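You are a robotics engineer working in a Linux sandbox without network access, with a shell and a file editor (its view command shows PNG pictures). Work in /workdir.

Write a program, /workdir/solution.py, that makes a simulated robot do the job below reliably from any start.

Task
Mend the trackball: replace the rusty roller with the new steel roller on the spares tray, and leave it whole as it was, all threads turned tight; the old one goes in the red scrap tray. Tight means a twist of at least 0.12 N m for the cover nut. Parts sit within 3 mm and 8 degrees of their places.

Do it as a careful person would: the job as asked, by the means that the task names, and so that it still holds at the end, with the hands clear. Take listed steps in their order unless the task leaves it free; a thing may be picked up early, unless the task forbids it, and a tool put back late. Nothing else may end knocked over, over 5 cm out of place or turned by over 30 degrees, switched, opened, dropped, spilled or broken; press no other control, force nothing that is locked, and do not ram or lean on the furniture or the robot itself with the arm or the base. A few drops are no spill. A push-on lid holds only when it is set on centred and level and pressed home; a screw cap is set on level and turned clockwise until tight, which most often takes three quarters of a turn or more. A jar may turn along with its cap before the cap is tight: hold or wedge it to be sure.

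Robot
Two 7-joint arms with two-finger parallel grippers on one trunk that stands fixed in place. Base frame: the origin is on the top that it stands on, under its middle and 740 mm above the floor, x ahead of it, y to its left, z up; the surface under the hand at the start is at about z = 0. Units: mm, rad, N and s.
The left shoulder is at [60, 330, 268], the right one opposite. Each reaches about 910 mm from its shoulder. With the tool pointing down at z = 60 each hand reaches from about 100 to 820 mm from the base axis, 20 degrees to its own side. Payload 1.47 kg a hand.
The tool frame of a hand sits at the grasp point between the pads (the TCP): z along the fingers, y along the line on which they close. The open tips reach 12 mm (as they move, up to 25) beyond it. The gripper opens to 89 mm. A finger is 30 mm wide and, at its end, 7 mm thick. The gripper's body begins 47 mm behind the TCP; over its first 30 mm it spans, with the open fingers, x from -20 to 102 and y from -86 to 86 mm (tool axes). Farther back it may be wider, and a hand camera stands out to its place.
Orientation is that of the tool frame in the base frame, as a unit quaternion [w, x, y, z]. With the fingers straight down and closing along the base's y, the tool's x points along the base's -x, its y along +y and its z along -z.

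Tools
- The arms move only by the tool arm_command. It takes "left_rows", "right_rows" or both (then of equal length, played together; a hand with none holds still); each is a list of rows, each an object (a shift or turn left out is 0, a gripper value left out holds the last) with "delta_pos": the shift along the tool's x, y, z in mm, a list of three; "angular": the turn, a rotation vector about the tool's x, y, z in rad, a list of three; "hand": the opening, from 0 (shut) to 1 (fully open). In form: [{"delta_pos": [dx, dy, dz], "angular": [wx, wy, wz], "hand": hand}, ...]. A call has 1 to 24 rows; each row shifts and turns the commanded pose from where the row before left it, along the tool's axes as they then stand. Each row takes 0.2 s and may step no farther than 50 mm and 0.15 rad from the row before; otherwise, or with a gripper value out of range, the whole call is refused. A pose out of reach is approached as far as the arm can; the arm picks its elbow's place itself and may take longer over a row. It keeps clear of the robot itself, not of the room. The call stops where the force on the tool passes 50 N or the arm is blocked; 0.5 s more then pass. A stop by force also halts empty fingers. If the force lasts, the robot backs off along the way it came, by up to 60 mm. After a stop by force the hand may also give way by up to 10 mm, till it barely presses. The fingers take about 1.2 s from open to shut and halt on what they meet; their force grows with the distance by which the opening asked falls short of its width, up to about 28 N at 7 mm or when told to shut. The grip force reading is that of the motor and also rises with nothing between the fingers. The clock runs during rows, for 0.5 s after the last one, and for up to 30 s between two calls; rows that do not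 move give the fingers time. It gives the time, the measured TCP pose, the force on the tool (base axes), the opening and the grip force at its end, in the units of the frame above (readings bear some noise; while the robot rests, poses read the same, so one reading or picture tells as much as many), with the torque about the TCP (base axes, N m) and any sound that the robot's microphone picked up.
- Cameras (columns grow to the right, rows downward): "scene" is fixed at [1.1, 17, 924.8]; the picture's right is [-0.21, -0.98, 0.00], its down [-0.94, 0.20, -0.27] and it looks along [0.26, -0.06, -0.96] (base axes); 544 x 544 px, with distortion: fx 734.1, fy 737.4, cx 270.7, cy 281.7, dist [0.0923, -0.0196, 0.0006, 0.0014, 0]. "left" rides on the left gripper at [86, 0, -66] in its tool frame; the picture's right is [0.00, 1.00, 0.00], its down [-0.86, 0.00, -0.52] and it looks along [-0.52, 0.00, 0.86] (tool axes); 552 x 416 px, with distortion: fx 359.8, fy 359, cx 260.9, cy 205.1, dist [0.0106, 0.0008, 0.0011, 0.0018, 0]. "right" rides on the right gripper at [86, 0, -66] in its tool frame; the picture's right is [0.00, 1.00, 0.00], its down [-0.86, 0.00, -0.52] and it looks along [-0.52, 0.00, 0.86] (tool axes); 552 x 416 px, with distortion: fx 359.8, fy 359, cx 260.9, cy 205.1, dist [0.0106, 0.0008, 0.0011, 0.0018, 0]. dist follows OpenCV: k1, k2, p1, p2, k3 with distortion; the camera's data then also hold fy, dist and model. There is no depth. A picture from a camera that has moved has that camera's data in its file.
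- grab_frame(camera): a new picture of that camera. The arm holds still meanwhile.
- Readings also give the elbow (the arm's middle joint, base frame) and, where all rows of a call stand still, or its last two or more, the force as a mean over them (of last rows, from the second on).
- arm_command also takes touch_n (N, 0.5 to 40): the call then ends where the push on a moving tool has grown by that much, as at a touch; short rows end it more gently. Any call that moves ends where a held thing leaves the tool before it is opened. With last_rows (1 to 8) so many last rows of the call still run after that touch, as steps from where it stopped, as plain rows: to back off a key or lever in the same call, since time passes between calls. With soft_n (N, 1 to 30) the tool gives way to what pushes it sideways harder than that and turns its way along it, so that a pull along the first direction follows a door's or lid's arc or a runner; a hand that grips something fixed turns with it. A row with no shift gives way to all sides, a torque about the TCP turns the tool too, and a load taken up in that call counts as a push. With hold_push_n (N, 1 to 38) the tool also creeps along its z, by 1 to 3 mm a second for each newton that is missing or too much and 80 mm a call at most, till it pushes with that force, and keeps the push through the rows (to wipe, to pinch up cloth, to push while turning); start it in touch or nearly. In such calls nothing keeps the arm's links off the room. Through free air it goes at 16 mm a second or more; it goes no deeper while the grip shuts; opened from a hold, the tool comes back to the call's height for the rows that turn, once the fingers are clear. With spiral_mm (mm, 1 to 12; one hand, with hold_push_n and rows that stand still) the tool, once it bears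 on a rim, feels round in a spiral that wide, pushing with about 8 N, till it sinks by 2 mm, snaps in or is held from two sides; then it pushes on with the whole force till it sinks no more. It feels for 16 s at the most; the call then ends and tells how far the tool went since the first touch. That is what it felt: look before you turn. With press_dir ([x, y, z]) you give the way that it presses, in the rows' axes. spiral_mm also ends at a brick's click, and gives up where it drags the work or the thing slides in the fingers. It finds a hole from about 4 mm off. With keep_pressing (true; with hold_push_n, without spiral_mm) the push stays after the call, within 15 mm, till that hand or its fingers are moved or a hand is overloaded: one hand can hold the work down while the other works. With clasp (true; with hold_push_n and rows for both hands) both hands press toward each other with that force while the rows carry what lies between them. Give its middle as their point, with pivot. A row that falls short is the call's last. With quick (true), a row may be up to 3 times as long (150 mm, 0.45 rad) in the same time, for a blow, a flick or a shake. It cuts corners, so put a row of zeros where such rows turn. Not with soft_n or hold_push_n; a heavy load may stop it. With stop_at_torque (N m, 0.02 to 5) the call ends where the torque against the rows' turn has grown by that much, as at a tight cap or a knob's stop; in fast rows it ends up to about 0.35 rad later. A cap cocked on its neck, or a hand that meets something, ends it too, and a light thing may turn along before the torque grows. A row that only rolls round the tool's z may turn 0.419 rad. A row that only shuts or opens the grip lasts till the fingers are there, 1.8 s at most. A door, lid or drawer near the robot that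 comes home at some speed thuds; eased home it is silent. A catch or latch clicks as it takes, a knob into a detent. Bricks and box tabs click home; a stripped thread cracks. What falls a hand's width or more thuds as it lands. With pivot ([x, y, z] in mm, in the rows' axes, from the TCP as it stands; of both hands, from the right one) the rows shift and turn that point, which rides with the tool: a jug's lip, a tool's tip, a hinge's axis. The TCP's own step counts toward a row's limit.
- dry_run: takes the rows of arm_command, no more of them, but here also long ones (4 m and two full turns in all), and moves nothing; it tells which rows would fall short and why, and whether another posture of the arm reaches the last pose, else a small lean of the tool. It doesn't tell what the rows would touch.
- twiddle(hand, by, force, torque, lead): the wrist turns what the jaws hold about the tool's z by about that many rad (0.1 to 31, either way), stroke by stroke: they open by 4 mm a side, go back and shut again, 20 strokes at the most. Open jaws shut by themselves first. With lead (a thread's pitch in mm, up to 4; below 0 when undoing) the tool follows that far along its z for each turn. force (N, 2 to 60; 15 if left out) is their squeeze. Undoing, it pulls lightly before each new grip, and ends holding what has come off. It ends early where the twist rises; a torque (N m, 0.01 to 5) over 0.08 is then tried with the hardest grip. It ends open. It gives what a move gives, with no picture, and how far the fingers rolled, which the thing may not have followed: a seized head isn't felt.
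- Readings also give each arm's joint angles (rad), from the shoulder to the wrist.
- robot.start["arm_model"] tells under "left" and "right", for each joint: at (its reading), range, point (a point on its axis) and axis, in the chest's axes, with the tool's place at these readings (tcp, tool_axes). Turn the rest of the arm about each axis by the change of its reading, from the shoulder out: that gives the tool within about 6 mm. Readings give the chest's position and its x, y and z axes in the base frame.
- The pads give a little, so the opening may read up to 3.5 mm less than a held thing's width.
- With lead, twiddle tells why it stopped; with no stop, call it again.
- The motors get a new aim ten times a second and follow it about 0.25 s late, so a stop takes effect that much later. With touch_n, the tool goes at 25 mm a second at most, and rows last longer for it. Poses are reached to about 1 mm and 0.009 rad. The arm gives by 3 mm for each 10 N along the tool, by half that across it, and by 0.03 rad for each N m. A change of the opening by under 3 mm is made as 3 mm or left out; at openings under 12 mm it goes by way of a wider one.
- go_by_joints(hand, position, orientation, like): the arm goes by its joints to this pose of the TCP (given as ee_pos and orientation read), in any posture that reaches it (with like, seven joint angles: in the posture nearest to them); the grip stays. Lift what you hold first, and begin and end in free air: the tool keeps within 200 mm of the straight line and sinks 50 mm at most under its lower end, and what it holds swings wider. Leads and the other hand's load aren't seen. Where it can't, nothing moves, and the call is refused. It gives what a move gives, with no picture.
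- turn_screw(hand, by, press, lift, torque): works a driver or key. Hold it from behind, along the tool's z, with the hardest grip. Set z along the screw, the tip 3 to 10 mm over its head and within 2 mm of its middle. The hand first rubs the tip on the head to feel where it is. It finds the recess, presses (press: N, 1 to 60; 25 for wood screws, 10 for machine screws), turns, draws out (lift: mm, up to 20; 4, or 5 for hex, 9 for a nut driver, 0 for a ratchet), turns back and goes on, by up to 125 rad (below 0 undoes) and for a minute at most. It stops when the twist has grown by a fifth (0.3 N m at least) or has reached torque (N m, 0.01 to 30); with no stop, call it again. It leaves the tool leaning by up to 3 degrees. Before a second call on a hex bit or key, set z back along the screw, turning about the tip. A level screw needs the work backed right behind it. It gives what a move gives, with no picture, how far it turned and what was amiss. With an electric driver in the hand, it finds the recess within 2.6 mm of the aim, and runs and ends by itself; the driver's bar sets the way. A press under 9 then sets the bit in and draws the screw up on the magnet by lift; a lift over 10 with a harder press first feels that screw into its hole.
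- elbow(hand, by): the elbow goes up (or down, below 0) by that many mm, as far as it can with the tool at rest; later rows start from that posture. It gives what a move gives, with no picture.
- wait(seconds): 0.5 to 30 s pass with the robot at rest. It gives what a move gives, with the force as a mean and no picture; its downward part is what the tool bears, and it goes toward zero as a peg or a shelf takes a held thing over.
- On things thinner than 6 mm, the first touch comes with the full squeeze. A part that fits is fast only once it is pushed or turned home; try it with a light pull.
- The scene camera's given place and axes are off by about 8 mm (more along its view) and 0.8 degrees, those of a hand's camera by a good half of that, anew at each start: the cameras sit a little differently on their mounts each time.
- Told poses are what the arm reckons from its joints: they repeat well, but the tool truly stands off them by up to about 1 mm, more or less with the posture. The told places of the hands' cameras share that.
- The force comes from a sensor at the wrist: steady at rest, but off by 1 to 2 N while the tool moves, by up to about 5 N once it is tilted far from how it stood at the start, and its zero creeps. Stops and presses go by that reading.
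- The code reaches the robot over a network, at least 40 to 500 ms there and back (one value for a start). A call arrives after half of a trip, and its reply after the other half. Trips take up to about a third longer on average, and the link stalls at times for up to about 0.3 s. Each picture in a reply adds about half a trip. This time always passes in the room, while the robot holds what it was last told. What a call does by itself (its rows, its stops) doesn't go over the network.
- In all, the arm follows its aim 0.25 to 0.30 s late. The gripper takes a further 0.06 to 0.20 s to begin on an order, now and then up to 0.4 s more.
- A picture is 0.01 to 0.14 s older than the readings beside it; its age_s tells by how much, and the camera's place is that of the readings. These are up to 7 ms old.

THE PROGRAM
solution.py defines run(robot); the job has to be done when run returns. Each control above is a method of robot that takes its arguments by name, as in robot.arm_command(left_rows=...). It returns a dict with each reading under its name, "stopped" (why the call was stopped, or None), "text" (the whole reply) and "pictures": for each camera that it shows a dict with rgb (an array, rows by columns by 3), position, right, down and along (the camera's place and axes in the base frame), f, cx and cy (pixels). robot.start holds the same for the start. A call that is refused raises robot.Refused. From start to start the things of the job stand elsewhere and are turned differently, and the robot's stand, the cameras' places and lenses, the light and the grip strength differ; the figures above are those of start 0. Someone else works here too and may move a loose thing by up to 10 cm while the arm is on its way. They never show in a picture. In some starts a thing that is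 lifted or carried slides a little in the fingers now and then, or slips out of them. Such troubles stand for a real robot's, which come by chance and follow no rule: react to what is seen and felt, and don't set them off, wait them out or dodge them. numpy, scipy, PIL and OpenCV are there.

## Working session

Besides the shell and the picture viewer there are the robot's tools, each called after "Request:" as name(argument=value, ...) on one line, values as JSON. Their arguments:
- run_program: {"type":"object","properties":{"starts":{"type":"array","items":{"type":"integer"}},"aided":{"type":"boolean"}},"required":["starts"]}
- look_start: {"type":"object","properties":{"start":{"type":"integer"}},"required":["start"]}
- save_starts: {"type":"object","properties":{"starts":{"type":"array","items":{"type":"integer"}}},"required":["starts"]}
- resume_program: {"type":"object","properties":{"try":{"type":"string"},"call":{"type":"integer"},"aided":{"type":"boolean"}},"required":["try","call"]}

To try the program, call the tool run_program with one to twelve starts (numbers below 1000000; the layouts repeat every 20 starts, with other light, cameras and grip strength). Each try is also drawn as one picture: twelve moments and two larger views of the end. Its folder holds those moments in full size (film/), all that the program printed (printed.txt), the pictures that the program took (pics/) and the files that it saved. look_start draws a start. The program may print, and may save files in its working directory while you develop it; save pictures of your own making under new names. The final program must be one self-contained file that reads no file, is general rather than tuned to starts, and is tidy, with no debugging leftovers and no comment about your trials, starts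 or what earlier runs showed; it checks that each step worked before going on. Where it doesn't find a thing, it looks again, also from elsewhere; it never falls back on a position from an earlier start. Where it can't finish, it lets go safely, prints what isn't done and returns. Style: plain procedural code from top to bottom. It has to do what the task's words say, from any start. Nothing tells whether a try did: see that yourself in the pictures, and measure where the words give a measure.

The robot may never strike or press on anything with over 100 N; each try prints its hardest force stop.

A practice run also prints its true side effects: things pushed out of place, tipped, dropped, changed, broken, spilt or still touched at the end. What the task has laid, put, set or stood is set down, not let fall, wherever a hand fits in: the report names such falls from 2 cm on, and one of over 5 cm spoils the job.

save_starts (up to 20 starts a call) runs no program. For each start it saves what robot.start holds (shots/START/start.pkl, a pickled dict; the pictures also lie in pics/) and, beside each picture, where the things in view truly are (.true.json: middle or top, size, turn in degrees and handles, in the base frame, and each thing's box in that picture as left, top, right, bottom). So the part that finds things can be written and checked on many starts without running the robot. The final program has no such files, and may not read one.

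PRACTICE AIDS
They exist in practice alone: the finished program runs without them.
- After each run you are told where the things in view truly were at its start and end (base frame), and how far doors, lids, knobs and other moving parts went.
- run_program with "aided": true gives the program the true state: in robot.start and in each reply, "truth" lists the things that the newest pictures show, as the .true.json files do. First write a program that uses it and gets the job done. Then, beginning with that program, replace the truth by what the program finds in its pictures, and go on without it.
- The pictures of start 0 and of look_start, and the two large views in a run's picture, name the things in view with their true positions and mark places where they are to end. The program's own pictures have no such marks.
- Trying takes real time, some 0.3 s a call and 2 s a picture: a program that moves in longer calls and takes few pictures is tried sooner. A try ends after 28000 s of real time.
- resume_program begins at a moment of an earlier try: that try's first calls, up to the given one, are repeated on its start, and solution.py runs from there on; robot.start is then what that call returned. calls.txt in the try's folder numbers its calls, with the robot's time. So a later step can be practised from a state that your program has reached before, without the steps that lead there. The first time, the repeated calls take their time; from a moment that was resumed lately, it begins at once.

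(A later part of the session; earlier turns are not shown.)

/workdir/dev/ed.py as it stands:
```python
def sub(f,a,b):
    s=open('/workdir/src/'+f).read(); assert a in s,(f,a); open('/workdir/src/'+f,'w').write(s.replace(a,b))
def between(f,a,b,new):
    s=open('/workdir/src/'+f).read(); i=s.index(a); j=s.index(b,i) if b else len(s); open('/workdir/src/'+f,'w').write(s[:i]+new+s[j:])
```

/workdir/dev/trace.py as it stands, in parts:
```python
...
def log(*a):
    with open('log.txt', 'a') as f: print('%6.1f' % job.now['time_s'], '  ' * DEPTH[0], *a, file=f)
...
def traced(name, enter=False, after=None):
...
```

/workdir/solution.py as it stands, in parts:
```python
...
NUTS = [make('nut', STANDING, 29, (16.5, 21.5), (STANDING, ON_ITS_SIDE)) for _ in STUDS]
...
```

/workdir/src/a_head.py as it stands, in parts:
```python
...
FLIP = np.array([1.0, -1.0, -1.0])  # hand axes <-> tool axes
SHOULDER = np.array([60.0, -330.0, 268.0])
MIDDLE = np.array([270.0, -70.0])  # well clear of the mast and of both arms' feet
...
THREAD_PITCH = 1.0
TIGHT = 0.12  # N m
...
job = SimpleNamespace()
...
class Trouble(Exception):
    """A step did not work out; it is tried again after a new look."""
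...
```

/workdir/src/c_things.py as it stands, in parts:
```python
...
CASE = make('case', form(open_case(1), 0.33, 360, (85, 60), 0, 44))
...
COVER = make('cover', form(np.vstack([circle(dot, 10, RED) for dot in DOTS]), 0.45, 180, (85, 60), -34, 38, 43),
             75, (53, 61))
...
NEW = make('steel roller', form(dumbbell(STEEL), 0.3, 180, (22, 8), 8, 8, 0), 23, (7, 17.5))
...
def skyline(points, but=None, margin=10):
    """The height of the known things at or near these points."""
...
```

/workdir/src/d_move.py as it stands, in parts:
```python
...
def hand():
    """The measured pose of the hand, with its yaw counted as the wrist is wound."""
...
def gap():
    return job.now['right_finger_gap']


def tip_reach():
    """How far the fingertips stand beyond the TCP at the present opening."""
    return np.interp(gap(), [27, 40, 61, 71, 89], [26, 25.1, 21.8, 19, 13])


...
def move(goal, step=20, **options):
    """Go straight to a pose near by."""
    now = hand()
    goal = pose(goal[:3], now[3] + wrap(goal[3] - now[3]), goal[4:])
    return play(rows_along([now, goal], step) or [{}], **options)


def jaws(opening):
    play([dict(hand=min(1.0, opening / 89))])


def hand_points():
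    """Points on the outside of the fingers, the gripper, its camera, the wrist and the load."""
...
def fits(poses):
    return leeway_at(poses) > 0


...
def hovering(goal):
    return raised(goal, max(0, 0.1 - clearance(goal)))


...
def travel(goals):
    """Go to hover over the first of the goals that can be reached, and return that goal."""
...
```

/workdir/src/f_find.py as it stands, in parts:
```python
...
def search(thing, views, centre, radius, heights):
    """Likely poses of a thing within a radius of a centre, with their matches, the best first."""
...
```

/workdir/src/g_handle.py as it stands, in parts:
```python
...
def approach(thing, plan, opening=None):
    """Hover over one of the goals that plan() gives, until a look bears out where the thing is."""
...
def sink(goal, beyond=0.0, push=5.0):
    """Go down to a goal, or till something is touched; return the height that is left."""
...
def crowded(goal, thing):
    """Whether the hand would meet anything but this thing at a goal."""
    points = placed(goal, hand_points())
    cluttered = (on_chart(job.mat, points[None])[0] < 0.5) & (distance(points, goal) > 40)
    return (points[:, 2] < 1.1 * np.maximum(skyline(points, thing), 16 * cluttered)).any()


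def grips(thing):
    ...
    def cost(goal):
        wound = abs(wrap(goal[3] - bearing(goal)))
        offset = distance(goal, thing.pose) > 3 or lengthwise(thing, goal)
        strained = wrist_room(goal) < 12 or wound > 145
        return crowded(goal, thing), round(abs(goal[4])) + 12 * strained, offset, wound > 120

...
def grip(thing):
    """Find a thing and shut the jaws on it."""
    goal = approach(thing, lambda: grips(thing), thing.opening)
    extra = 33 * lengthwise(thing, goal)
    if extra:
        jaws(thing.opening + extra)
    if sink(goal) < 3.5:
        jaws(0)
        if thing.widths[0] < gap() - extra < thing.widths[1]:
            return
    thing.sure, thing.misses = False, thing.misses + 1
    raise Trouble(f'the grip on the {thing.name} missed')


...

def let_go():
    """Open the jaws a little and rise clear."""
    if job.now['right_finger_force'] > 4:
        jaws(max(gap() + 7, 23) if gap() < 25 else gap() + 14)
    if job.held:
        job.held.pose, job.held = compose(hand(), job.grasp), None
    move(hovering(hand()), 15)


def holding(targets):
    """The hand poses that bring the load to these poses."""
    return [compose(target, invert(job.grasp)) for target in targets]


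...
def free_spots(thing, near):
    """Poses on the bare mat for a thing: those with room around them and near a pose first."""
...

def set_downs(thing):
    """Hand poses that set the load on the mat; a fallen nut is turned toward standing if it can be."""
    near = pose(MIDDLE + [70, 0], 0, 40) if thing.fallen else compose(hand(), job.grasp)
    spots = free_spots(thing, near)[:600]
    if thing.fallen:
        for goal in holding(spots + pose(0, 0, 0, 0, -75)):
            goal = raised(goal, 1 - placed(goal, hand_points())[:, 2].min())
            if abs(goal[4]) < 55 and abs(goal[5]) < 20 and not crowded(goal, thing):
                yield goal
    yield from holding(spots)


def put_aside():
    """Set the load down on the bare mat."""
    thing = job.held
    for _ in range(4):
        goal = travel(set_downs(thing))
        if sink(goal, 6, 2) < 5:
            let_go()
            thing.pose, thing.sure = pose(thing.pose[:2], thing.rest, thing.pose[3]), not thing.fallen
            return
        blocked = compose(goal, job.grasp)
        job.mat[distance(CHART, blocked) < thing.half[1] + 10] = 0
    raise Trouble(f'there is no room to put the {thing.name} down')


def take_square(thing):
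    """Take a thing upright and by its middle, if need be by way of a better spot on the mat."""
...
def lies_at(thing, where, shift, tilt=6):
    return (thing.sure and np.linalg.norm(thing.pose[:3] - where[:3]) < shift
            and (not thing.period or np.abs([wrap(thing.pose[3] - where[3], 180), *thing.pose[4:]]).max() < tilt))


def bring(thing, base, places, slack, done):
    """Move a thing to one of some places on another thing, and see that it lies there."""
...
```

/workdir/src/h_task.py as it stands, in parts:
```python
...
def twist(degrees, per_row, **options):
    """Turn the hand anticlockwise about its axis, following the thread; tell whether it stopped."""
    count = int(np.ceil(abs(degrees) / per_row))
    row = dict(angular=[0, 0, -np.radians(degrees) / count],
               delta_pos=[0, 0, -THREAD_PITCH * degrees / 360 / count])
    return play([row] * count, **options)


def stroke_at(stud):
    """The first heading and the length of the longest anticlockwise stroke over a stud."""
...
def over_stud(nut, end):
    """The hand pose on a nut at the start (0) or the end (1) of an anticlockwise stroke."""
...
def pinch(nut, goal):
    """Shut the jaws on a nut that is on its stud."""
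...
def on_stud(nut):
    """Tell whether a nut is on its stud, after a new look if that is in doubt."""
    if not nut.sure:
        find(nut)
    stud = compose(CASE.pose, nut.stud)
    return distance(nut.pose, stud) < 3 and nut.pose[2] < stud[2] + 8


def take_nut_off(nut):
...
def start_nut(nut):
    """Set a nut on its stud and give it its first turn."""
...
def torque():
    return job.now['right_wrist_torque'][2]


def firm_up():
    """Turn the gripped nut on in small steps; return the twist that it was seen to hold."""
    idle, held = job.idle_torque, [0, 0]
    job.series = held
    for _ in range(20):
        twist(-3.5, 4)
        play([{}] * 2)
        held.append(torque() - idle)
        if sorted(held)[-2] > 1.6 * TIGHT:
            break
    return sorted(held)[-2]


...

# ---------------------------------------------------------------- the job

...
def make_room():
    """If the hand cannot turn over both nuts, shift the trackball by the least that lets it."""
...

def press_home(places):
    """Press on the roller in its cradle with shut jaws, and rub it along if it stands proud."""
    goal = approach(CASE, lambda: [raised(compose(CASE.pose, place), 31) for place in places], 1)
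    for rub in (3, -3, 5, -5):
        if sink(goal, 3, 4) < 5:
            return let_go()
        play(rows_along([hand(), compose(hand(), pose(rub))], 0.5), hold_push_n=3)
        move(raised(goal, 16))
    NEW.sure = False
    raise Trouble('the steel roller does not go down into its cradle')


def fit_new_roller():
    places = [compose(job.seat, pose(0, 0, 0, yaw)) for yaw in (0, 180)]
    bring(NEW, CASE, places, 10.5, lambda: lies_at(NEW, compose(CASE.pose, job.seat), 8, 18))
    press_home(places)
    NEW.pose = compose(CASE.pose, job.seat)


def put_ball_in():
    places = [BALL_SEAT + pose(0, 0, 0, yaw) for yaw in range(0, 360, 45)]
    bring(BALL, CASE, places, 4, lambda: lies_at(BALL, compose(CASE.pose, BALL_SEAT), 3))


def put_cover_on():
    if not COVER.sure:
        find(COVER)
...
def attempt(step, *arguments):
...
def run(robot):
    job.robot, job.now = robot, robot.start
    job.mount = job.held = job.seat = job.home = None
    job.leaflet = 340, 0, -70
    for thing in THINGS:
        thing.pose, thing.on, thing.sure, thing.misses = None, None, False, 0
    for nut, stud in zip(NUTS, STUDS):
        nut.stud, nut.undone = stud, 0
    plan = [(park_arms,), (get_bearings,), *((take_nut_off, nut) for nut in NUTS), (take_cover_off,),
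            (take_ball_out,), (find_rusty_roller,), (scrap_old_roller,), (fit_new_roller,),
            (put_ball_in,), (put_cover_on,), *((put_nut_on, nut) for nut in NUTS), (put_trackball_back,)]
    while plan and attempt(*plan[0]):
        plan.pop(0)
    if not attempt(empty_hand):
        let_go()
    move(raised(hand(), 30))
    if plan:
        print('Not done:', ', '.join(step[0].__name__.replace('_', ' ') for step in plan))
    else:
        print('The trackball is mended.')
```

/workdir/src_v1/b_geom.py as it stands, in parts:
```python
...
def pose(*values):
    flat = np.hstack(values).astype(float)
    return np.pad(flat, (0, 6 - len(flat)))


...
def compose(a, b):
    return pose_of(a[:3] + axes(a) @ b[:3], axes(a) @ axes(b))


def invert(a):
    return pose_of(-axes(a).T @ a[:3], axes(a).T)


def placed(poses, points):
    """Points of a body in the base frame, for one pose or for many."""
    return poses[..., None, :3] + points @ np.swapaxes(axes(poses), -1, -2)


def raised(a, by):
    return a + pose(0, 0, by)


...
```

```bash
cd /workdir; python - <<'E'
import glob,re
for d in sorted(glob.glob('runs/0[12]*')):
    if int(d[5:8])>23: continue
    try: L=open(d+'/log.txt').read().split('\n')
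    except: continue
    old=[re.search(r'gap ([\d.]+)',l).group(1) for l in L if 'take rusty' in l]
    out=[]; inside=False
    for i,l in enumerate(L):
        if '> fit_new_roller' in l: inside=True; out.append('|')
        if '> put_ball_in' in l: inside=False
        if inside:
            if 'take steel' in l: out.append('g'+re.search(r'gap ([\d.]+)',l).group(1))
            elif 'refit steel' in l: out.append('x'+re.search(r'\[\s*(\S+)',l).group(1))
            elif 'sink left' in l and out and out[-1][0] in 'xL': out.append('L'+re.search(r'left (\S+)',l).group(1))
            elif 'examine steel' in l:
                m=re.search(r'-> \[([^\]]*)\]',l); 
                if m: v=m.group(1).split(); out.append('(z%s p%s)'%(v[2],v[4]))
    if old: print(d[5:],'old',old,' '.join(out)[:170])
E
```

```text
020_start1 old ['10.0'] | g10.0 x-0.1 L9.2 (z21.1 p-2.5)
020_start2 old ['15.7'] | g15.7 x-0.1 L9.9 (z22.3 p0.4)
021_start0 old ['15.7'] | g44.2 g15.7 x-1.2 L8.0 (z21.7 p2.3)
021_start12 old ['10.0'] | g10.0 x-0.7 L3.4 (z21.4 p1.4)
021_start13 old ['15.5'] | g16.1 g9.9 x-0.4 L9.3 (z22.3 p-0.)
021_start15 old ['10.0'] | g15.6 g10.0 x-0.1 L9.4 (z21.2 p1.3)
021_start3 old ['9.9', '44.1', '9.9'] | g44.5 g15.6 x-2. L8.7 (z25.8 p-11.4) | | (z25.8 p-12.) | (z25.7 p-11.8) | (z25.3 p-11.8) | (z25.8 p-12.1)
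021_start9 old ['15.6'] | g16.1 g10.1 x-0.4 L-0.1 (z19.2 p-9.3) | | (z19.6 p-9.2) | (z19.7 p-8.9) | (z19.9 p-9.2) | (z19.5 p-9.1)
023_start1 old ['15.6'] | g15.6 x0.8 L8.7 (z21.5 p0.6) (z21.5 p-0.7) (z20.9 p-1.5) (z21.7 p0.4) g10.0 x-0. L11.4 | (z25.2 p-12.) | (z25.9 p-12.8) (z20.9 p-1.3) g10.0 x0.3 L11.8 | (z33.8 p0.) (z3
023_start11 old ['15.6'] | g16.1 x0.4 L-0.3 (z22.1 p-0.5) g15.6 x-0.3 L12.1 | (z15.2 p-0.8) | (z15.4 p-0.3) | (z15.1 p-0.3) | (z16. p-0.7) | (z15.5 p-0.4) | (z16.2 p-0.1)
023_start16 old ['15.6', '15.6'] | g9.9 x-0.3 L-0.3 (z21.7 p-1.) (z21.6 p-1.3) g9.9 x-0.7 L10.2 | (z21.5 p-0.9) (z22.5 p0.8) g15.6 x0.7 L11.9 | (z25.4 p25.4) g16.0 g9.9 x-0.4 L0.0 (z21.4 p-0.9) (z21.8 p-
023_start17 old ['15.6'] | g10.0 x0.2 L-0.5 (z20.9 p3.) g10.0 x0.6 L11.8 | (z26.4 p-10.2) (z22.5 p0.3) (z22.5 p0.3) (z22.5 p0.3) (z22.5 p0.3) (z22.5 p0.3) (z22.5 p0.3) (z22.5 p0.3) (z22.5 p0.3) (
023_start19 old ['10.1'] | g16.0 g10.1 x-0.5 L-0.1 (z24.4 p-5.9) (z25.2 p-6.2) (z24.4 p-6.4) (z23.9 p-5.6) g10.1 x0.4 L12.8 | (z15.9 p-0.2) | (z15.9 p1.5) | (z16. p-0.4) | (z16. p-0.5) | (z16.7 p
023_start2 old ['9.9'] | g15.7 x0.7 L5.4 (z22.3 p1.4) g10.2 x-0.3 L12.5 | (z14.2 p-2.) | (z15.1 p-1.2) | (z15.3 p-1.4) | (z15.4 p-1.4) | (z15.2 p-1.7) | (z15.5 p-2.4)
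023_start4 old ['15.6'] | g10.0 x-0.5 L-0.1 (z21. p-1.4) g10.0 x-0.5 L10.4 | (z22.2 p-0.1) (z21.3 p-0.6) (z20.3 p-3.4) (z22.4 p0.3) (z22.4 p-0.6) g10.0 x-0.3 L11.8 | (z26.3 p11.8) | (z24.8 p25.9
023_start5 old ['10.0'] | g15.9 g10.0 x-0.4 L-0.2 (z20.9 p-2.4) (z20.8 p-3.2) g15.7 x-0.2 L8.4 | (z21.2 p-3.1) (z21.5 p-1.9) (z21.1 p-3.5) (z21.1 p-2.7) (z21.1 p-3.4) g10.0 x-1.4 L10.9 | (z15.3 
023_start6 old ['10.1'] | g15.6 x-0.3 L9.3 (z23.3 p-4.3) g9.8 x-0.8 L9.5 | (z23.8 p-3.7) (z22.2 p-3.9) g15.6 x0.1 L7.9 | (z26.3 p27.8) g16.0 g10.1 x-0.5 L-0.4 (z23.2 p-4.4) (z24.1 p-4.)
023_start7 old ['10.1'] | g10.1 x-0.3 L-0.4 (z21.1 p-0.3) g10.1 x-0.2 L11.6 | (z24.6 p-19.6) g16.0 g15.5 x-0.6 L9.2 (z21.7 p0.7) (z22.1 p0.3) g10.1 x-0.2 L11.4 | (z15.9 p-0.7) | (z15.3 p0.8) | (
023_start8 old ['10.0'] | g15.5 x0.1 L-0.9 (z22.2 p-0.2) g15.5 x-0.4 L8.2 | (z24.9 p-28.1) g16.0 g9.5 x-0.3 L-0.6 (z22.4 p-0.6) (z22.2 p-1.1) (z23.7 p-8.1) (z23.4 p-7.6) (z23.3 p-7.7) g16.0 x1.9
```

```bash
cd /workdir; grep -n -E "> fit_new|sight case|refit steel|examine steel" runs/023_start1/log.txt | head -12 | cut -c1-150; grep -E "missed|Trouble|!!" runs/025_start1/log.txt | head -3;  grep -E "REL|take steel|REGRIP|WIDER|sink|examine" runs/025_start1/log.txt | tail -32 | cut -c1-190
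```

```text
6:  78.0    examine steel roller v10 True [ 391.4 -210.4    8. ] -> [ 391.1 -211.1    7.1   74.5   -0.4    0. ]  ERR [ 0.1 -0.1 -0.9] yaw -0.5 tilt 0 
275:1685.5    sight case v117 True 0.74 [217.3 -98.8   0.   81.8   0.    0. ] ERR [0.3 0.2 0. ] yaw -0.2 tilt 0
284:1735.4  > fit_new_roller (call 976)
288:1753.7    refit steel roller v123 0.54 [  0.8   0.1 -20.3  -0.1   1.    0. ] ERR [-0.1 -0.1 -0.5] yaw -0.6 tilt 3
289:1753.7    sight case v123 True 0.53 [217.8 -98.6   0.   81.7   0.    0. ] ERR [-0.2  0.4  0. ] yaw -0.3 tilt 0
291:1770.4    examine steel roller v125 True [ 240.6 -101.9   22. ] -> [ 240.8 -101.6   21.5   82.3    0.6   -0. ]  ERR [-0.2  0.4 -0.5] yaw 1.3 tilt 
293:1779.5      sight case v126 True 0.61 [217.9 -98.9   0.   81.8   0.    0. ] ERR [-0.1  0.1  0. ] yaw -0.2 tilt 0
298:1813.8    examine steel roller v129 True [ 241.  -101.7   22. ] -> [ 240.6 -102.5   21.5  -98.5   -0.7   -0. ]  ERR [ 0.6 -0.5 -0.5] yaw -0.5 tilt
302:1837.8    examine steel roller v132 True [ 241.  -102.1   21.5] -> [ 240.7 -102.4   20.9  -99.    -1.5   -0. ]  ERR [ 0.7 -0.4 -1.1] yaw -1.0 tilt
306:1861.0    examine steel roller v135 True [ 240.9 -102.4   20.9] -> [ 240.7 -101.8   21.7  -98.1    0.4    0. ]  ERR [ 0.7  0.2 -0.3] yaw -0.1 tilt
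310:1878.7  refit steel roller v137 0.54 [ -0.    0.  -20.7 180.   -0.1  -0.3] ERR [ 0.  -0.2  0. ] yaw -0.1 tilt 1
311:1878.7  sight case v137 True 0.55 [218.3 -98.5  -0.   81.4   0.    0. ] ERR [ 0.3  0.5 -0. ] yaw 0.4 tilt 0
 394.2  REGRIP 1 9.6 [ 1.4 -0.2  0.1]
 402.1  sink left 0.0 xy [0.2 0. ] [ 317.8 -202.    27.6   75.9   -0.    -0.2] [0.0, 0.5, 0.6]
 405.0  REL 9.6 33.6 ([-0.1, 0.0, -19.5], 8.0, 'v64') ([0.2, 0.3, -35.3], 8.0, 'v65')
 414.9  examine steel roller v67 True [ 317.1 -202.1    7.2] -> [ 318.4 -202.     7.    78.    -0.     0. ]  ERR [ 0.4  0.  -1. ] yaw 1.0 tilt 7 ['0.42 0.42']
 430.4  sink left -0.3 xy [ 0.2 -0.1] [ 318.7 -201.9   28.    77.6    0.     0. ] [-0.1, 0.8, 0.0]
 432.0  take steel roller gap 10.0 force 28.4 [ -0.    0.  -20.8   0.1  -0.    0. ]
 439.5  sink left 0.1 xy [-0.5  0.4] [ 318.8 -201.9   27.8   77.5    0.     0. ] [0.1, 0.7, 0.1]
 442.9  REL 10.0 43.6 ([-0.6, -13.1, -19.9], 8.0, 'v70') ([1.1, -11.8, -35.0], 8.0, 'v71')
 452.9  examine steel roller v73 True [ 318.7 -201.9    7. ] -> [ 329.6 -204.3    6.8   78.2   -0.5    0. ]  ERR [-0.4 -0.3 -1.2] yaw 0.2 tilt 61 ['0.40 0.40']
 468.3  sink left -0.6 xy [-0.2  0.4] [ 329.6 -204.5   27.8   78.9    0.     0. ] [0.0, 0.6, -0.2]
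 469.9  take steel roller gap 10.0 force 28.1 [ -0.6   0.  -20.7   0.   -0.4   0.2]
 477.6  sink left 0.0 xy [0.5 0.8] [ 329.9 -203.9   27.5   78.9   -0.1   -0.2] [0.0, 0.7, 0.6]
 480.3  REL 10.0 22.8 ([0.4, 3.7, -19.5], 8.0, 'v76') ([0.0, 4.0, -22.2], 20.0, 'v77')
 484.1  WIDER ([0.1, 22.9, -18.7], 24.0, 'v78')
 494.0  examine steel roller v80 True [ 329.6 -204.5    6.8] -> [ 302.2 -197.7    6.8   78.8    0.2    0. ]  ERR [-0.8  0.3 -1.2] yaw -0.2 tilt 166 ['0.42 0.42']
 509.2  sink left -0.9 xy [0.3 0.6] [ 302.5 -197.8   27.8   78.1    0.     0. ] [-0.1, 1.1, 0.1]
 510.8  take steel roller gap 10.0 force 27.9 [ -0.7   0.  -20.3   0.4   0.1  -0.1]
 518.3  sink left 0.0 xy [0.6 0. ] [ 303.2 -197.2   27.1   77.7    0.1    0.1] [0.2, 0.8, 0.7]
 521.2  REL 10.0 33.6 ([-0.0, 10.0, -19.2], 8.0, 'v83') ([-0.3, 10.3, -19.8], 22.0, 'v84')
 525.1  WIDER ([0.3, 23.7, -18.6], 24.0, 'v85')
 534.8  examine steel roller v87 True [ 302.5 -197.8    6.8] -> [ 271.3 -188.1    8.1   82.5    0.4    0. ]  ERR [ 0.3 -0.1  0.1] yaw 1.5 tilt 125 ['0.40 0.22']
 546.9  sink left 35.9 xy [0.  0.3] [ 271.  -188.    29.1   82.2    0.     0. ] [0.4, 0.9, 1.1]
 556.4    examine steel roller v90 True [ 271.  -188.     8.1] -> [ 271.5 -188.1    8.2   82.7    1.1   -0. ]  ERR [ 0.5 -0.1  0.2] yaw 1.7 tilt 125 ['0.44 0.44']
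 568.1  sink left 35.8 xy [ 0.6 -0.4] [ 271.1 -188.2   29.2   82.5    0.     0. ] [0.4, 0.6, 0.8]
 577.6    examine steel roller v93 True [ 271.1 -188.2    8.2] -> [ 271.3 -187.8    8.5   82.3    0.8   -0. ]  ERR [0.3 0.2 0.5] yaw 1.3 tilt 125 ['0.42 0.42']
 589.1  sink left 33.5 xy [ 0.8 -0.4] [ 268.9 -206.7   29.7   83.2    0.     0. ] [0.2, 0.4, 0.1]
 598.4    examine steel roller v96 True [ 271.1 -187.9    8.5] -> [ 271.6 -188.2    8.2   82.7    1.3    0. ]  ERR [ 0.6 -0.2  0.2] yaw 1.7 tilt 125 ['0.44 0.44']
 610.4  sink left 34.7 xy [1.4 1. ] [ 271.1 -188.5   29.2   82.5    0.     0. ] [1.2, 0.3, 2.6]
 619.9    examine steel roller v99 True [ 271.1 -188.5    8.2] -> [ 271.2 -187.7    7.5   82.6    1.4    0. ]  ERR [ 0.2  0.3 -0.5] yaw 1.6 tilt 125 ['0.42 0.42']
 631.6  sink left 36.0 xy [1.1 0.7] [ 271.  -188.4   28.6   82.7    0.     0. ] [0.8, 1.6, 1.3]
 641.0    examine steel roller v102 True [ 271.  -188.4    7.6] -> [ 271.1 -188.5    7.8   82.6    0.9    0. ]  ERR [ 0.1 -0.5 -0.2] yaw 1.6 tilt 125 ['0.45 0.45']
 656.0  sink left 11.7 xy [0.  0.3] [ 268.8 -207.    29.1   83.1    0.     0. ] [0.2, 0.8, 0.2]
```

```bash
cd /workdir; cp -r src src_v2; cat dev/ed.py; python - <<'E'
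exec(open('/workdir/dev/ed.py').read())
G='g_handle.py'; H='h_task.py'
import inspect
print(inspect.getsource(sub) if False else '')
E
```

```text
def sub(f,a,b):
    s=open('/workdir/src/'+f).read(); assert a in s,(f,a); open('/workdir/src/'+f,'w').write(s.replace(a,b))
def between(f,a,b,new):
    s=open('/workdir/src/'+f).read(); i=s.index(a); j=s.index(b,i) if b else len(s); open('/workdir/src/'+f,'w').write(s[:i]+new+s[j:])
```

```bash
cd /workdir; python - <<'E'
exec(open('/workdir/dev/ed.py').read())
G='g_handle.py'; H='h_task.py'
sub(G,"""    return (points[:, 2] < 1.1 * np.maximum(skyline(points, thing), 16 * cluttered)).any()""",
"""    return (points[:, 2] + 0.5 < 1.1 * np.maximum(skyline(points, thing), 16 * cluttered)).any()""")
sub(G,"""        return crowded(goal, thing), round(abs(goal[4])) + 12 * strained, offset, wound > 120""",
"""        no_way_back = thing is COVER and not fits(compose(CASE.pose, compose(invert(COVER.pose), goal)))
        return crowded(goal, thing), no_way_back, round(abs(goal[4])) + 12 * strained, offset, wound > 120""")
sub(G,"""    if sink(goal) < 3.5:
        jaws(0)
        if thing.widths[0] < gap() - extra""","""    if sink(goal) < 5.5:
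        jaws(0)
        if thing.widths[0] < gap() - extra""")
between(G,"def let_go():","def holding(",'''def shed():
    """Let go of a roller's shaft; a finger may jam between the flanges, so feel if it has come along."""
    for _ in range(12):
        here = hand()
        jaws(28)
        move(raised(here, 14), 7)
        jaws(0)
        if gap() < job.held.widths[0]:
            return
        sink(here, 0, 2)


def let_go():
    """Open the jaws a little and rise clear."""
    if job.held:
        job.held.pose = compose(hand(), job.grasp)
        if gap() < 12:
            shed()
        job.held = None
    if job.now['right_finger_force'] > 4:
        jaws(max(gap() + 7, 23) if gap() < 25 else gap() + 14)
    move(hovering(hand()), 15)


def is_down(top):
    """Press lightly on a place with shut jaws, and tell whether something's top is at that height."""
    jaws(0)
    left = sink(raised(top, tip_reach()), 4, 4)
    let_go()
    return abs(left) < 2.5


''')
between(G,"def set_downs(","def put_aside(",'''def set_downs(thing):
    """Hand poses that set the load on the mat; a fallen nut is turned toward standing if it can be."""
    near = pose(MIDDLE + [70, 0], 0, 40) if thing.fallen else compose(hand(), job.grasp)
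    spots = free_spots(thing, near)[:600]
    level = holding(spots)
    righted = [raised(goal, 1 - placed(goal, hand_points())[:, 2].min())
               for goal in holding(spots + pose(0, 0, 0, 0, -75)) if thing.fallen]
    for goal in righted + level:
        lean = np.abs(goal[4:])
        if lean[0] < 5 or (lean < [55, 20]).all() and not crowded(goal, thing):
            yield goal
    yield from (goal for goal in level if abs(goal[4]) < 55)


''')
between(H,"def firm_up():","# ---------------------------------------------------------------- the job",'''def firm_up(idle):
    """Turn the gripped nut on in small steps; return the twist that it was twice seen to bear."""
    felt = [0, 0]
    while len(felt) < 22 and sorted(felt)[-2] < 1.8 * TIGHT:
        twist(-3.5, 4)
        felt.append(torque() - idle)
    return sorted(felt)[-2]


def tighten(nut):
    """Run a nut down its stud, stroke by stroke, and make it tight."""
    goal = approach(COVER, lambda: [over_stud(nut, 1)], nut.opening)
    stroke = stroke_at(goal)[1]
    snug = False
    for _ in range(12 * 360 // stroke):
        idle = torque()
        pinch(nut, goal)
        before = hand()[3]
        if snug and firm_up(idle) > 1.25 * TIGHT:
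            return let_go()
        if snug:
            snug = False
        elif nut.undone > stroke + 90:
            twist(-stroke, 23)
        else:
            snug = twist(-stroke, 7, stop_at_torque=TIGHT)
        turned = before - hand()[3]
        goal = raised(goal, -THREAD_PITCH * min(turned, nut.undone) / 360)
        nut.undone = max(0, nut.undone - turned)
        jaws(27)
        twist(turned, 23)
    raise Trouble('the nut does not get tight')


def put_nut_on(nut):
    make_room()
    if not on_stud(nut):
        start_nut(nut)
    tighten(nut)
    nut.pose = compose(CASE.pose, nut.stud)
    if not is_down(pose(nut.pose[:2], nut.pose[2] + nut.top, hand()[3])):
        take_nut_off(nut)
        raise Trouble('the nut got tight before it was down on the cover')


''')
between(H,"def press_home(","def put_ball_in(",'''def fit_new_roller():
    def seated():
        if not lies_at(NEW, compose(CASE.pose, job.seat), 8, 18):
            return False
        across = [job.seat + pose(0, 0, 31, turn) for turn in (90, -90)]
        goal = approach(CASE, lambda: [compose(CASE.pose, place) for place in across], 1)
        NEW.sure = is_down(raised(goal, -tip_reach()))
        return NEW.sure

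    bring(NEW, CASE, [job.seat + pose(0, 0, 0, turn) for turn in (0, 180)], 10.5, seated)
    NEW.pose = compose(CASE.pose, job.seat)


''')
sub(H,"""    if not attempt(empty_hand):
        let_go()
""","""    if not attempt(empty_hand):
        move(pose(hand()[:2], 0, hand()[3:]), 3, touch_n=3)
        job.held = None
        let_go()
""")
E
grep -n "press_home\|firm_up\|job.series" dev/trace.py
```

```text
60:for n in 'get_bearings take_nut_off take_cover_off take_ball_out find_rusty_roller scrap_old_roller fit_new_roller put_ball_in put_cover_on put_nut_on put_trackball_back shift_trackball press_home start_nut find put_aside'.split(): traced(n, True)
71:traced('firm_up', after=lambda r: ('%.3f' % r, job.now['right_finger_force'], job.idle_torque, np.int32(np.round(np.array(job.series[2:]) * 100))))
```

```bash
cd /workdir; python - <<'E'
exec(open('/workdir/dev/ed.py').read())
G='g_handle.py'; H='h_task.py'
between(G,"def is_down(","def holding(",'''def is_down(top):
    """Press lightly on a place with shut jaws, and tell whether something's top is at that height."""
    jaws(0)
    left = sink(raised(top, TIP), 4, 4)
    move(hovering(hand()), 15)
    return abs(left) < 2.5


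''')
sub('a_head.py',"SHOULDER =","TIP = 26  # from the TCP to the shut fingertips\nSHOULDER =")
sub('d_move.py',"[26, 25.1,","[TIP, 25.1,")
sub(H,"""        across = [job.seat + pose(0, 0, 31, turn) for turn in (90, -90)]
        goal = approach(CASE, lambda: [compose(CASE.pose, place) for place in across], 1)
        NEW.sure = is_down(raised(goal, -tip_reach()))
""","""        across = [job.seat + pose(0, 0, 5 + TIP, turn) for turn in (90, -90)]
        goal = approach(CASE, lambda: [compose(CASE.pose, place) for place in across], 1)
        NEW.sure = is_down(raised(goal, -TIP))
""")
s=open('dev/trace.py').read()
s=s.replace("shift_trackball press_home start_nut","shift_trackball shed is_down tighten start_nut")
i=s.index("traced('firm_up'"); j=s.index("\n",i)
s=s[:i]+"traced('firm_up', after=lambda r, idle: ('%.3f' % r, job.now['right_finger_force'], idle, hand()[3]))"+s[j:]
open('dev/trace.py','w').write(s)
E
cat > dev/drill.py <<'E'


# ================================================================ drills
RNG = np.random.default_rng(int(time.time()))
def drop_nut(nut, k):
    take_square(nut)
    goal = travel(holding(free_spots(nut, pose(MIDDLE + [70, 0], 0, 40))[:600]))
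    move(pose(goal[:2], 95, goal[3], [-20, -45][k]))
    jaws(30)
    log('DROPPED', k)
    job.held, nut.sure, nut.pose = None, False, pose(goal[:2], 6)
def repark(nut):
    take_square(nut); put_aside()
_tco = take_cover_off
DONE = set()
def take_cover_off():
    if 'nut' not in DONE:
        DONE.add('nut')
        for k in range(2):
            if not (attempt(drop_nut, NUTS[1], k) and attempt(repark, NUTS[1])): log('DRILL FAILED'); break
    _tco()
E
./build.sh; cat dev/drill.py >> solution.py
```

```text
1312 solution.py
```

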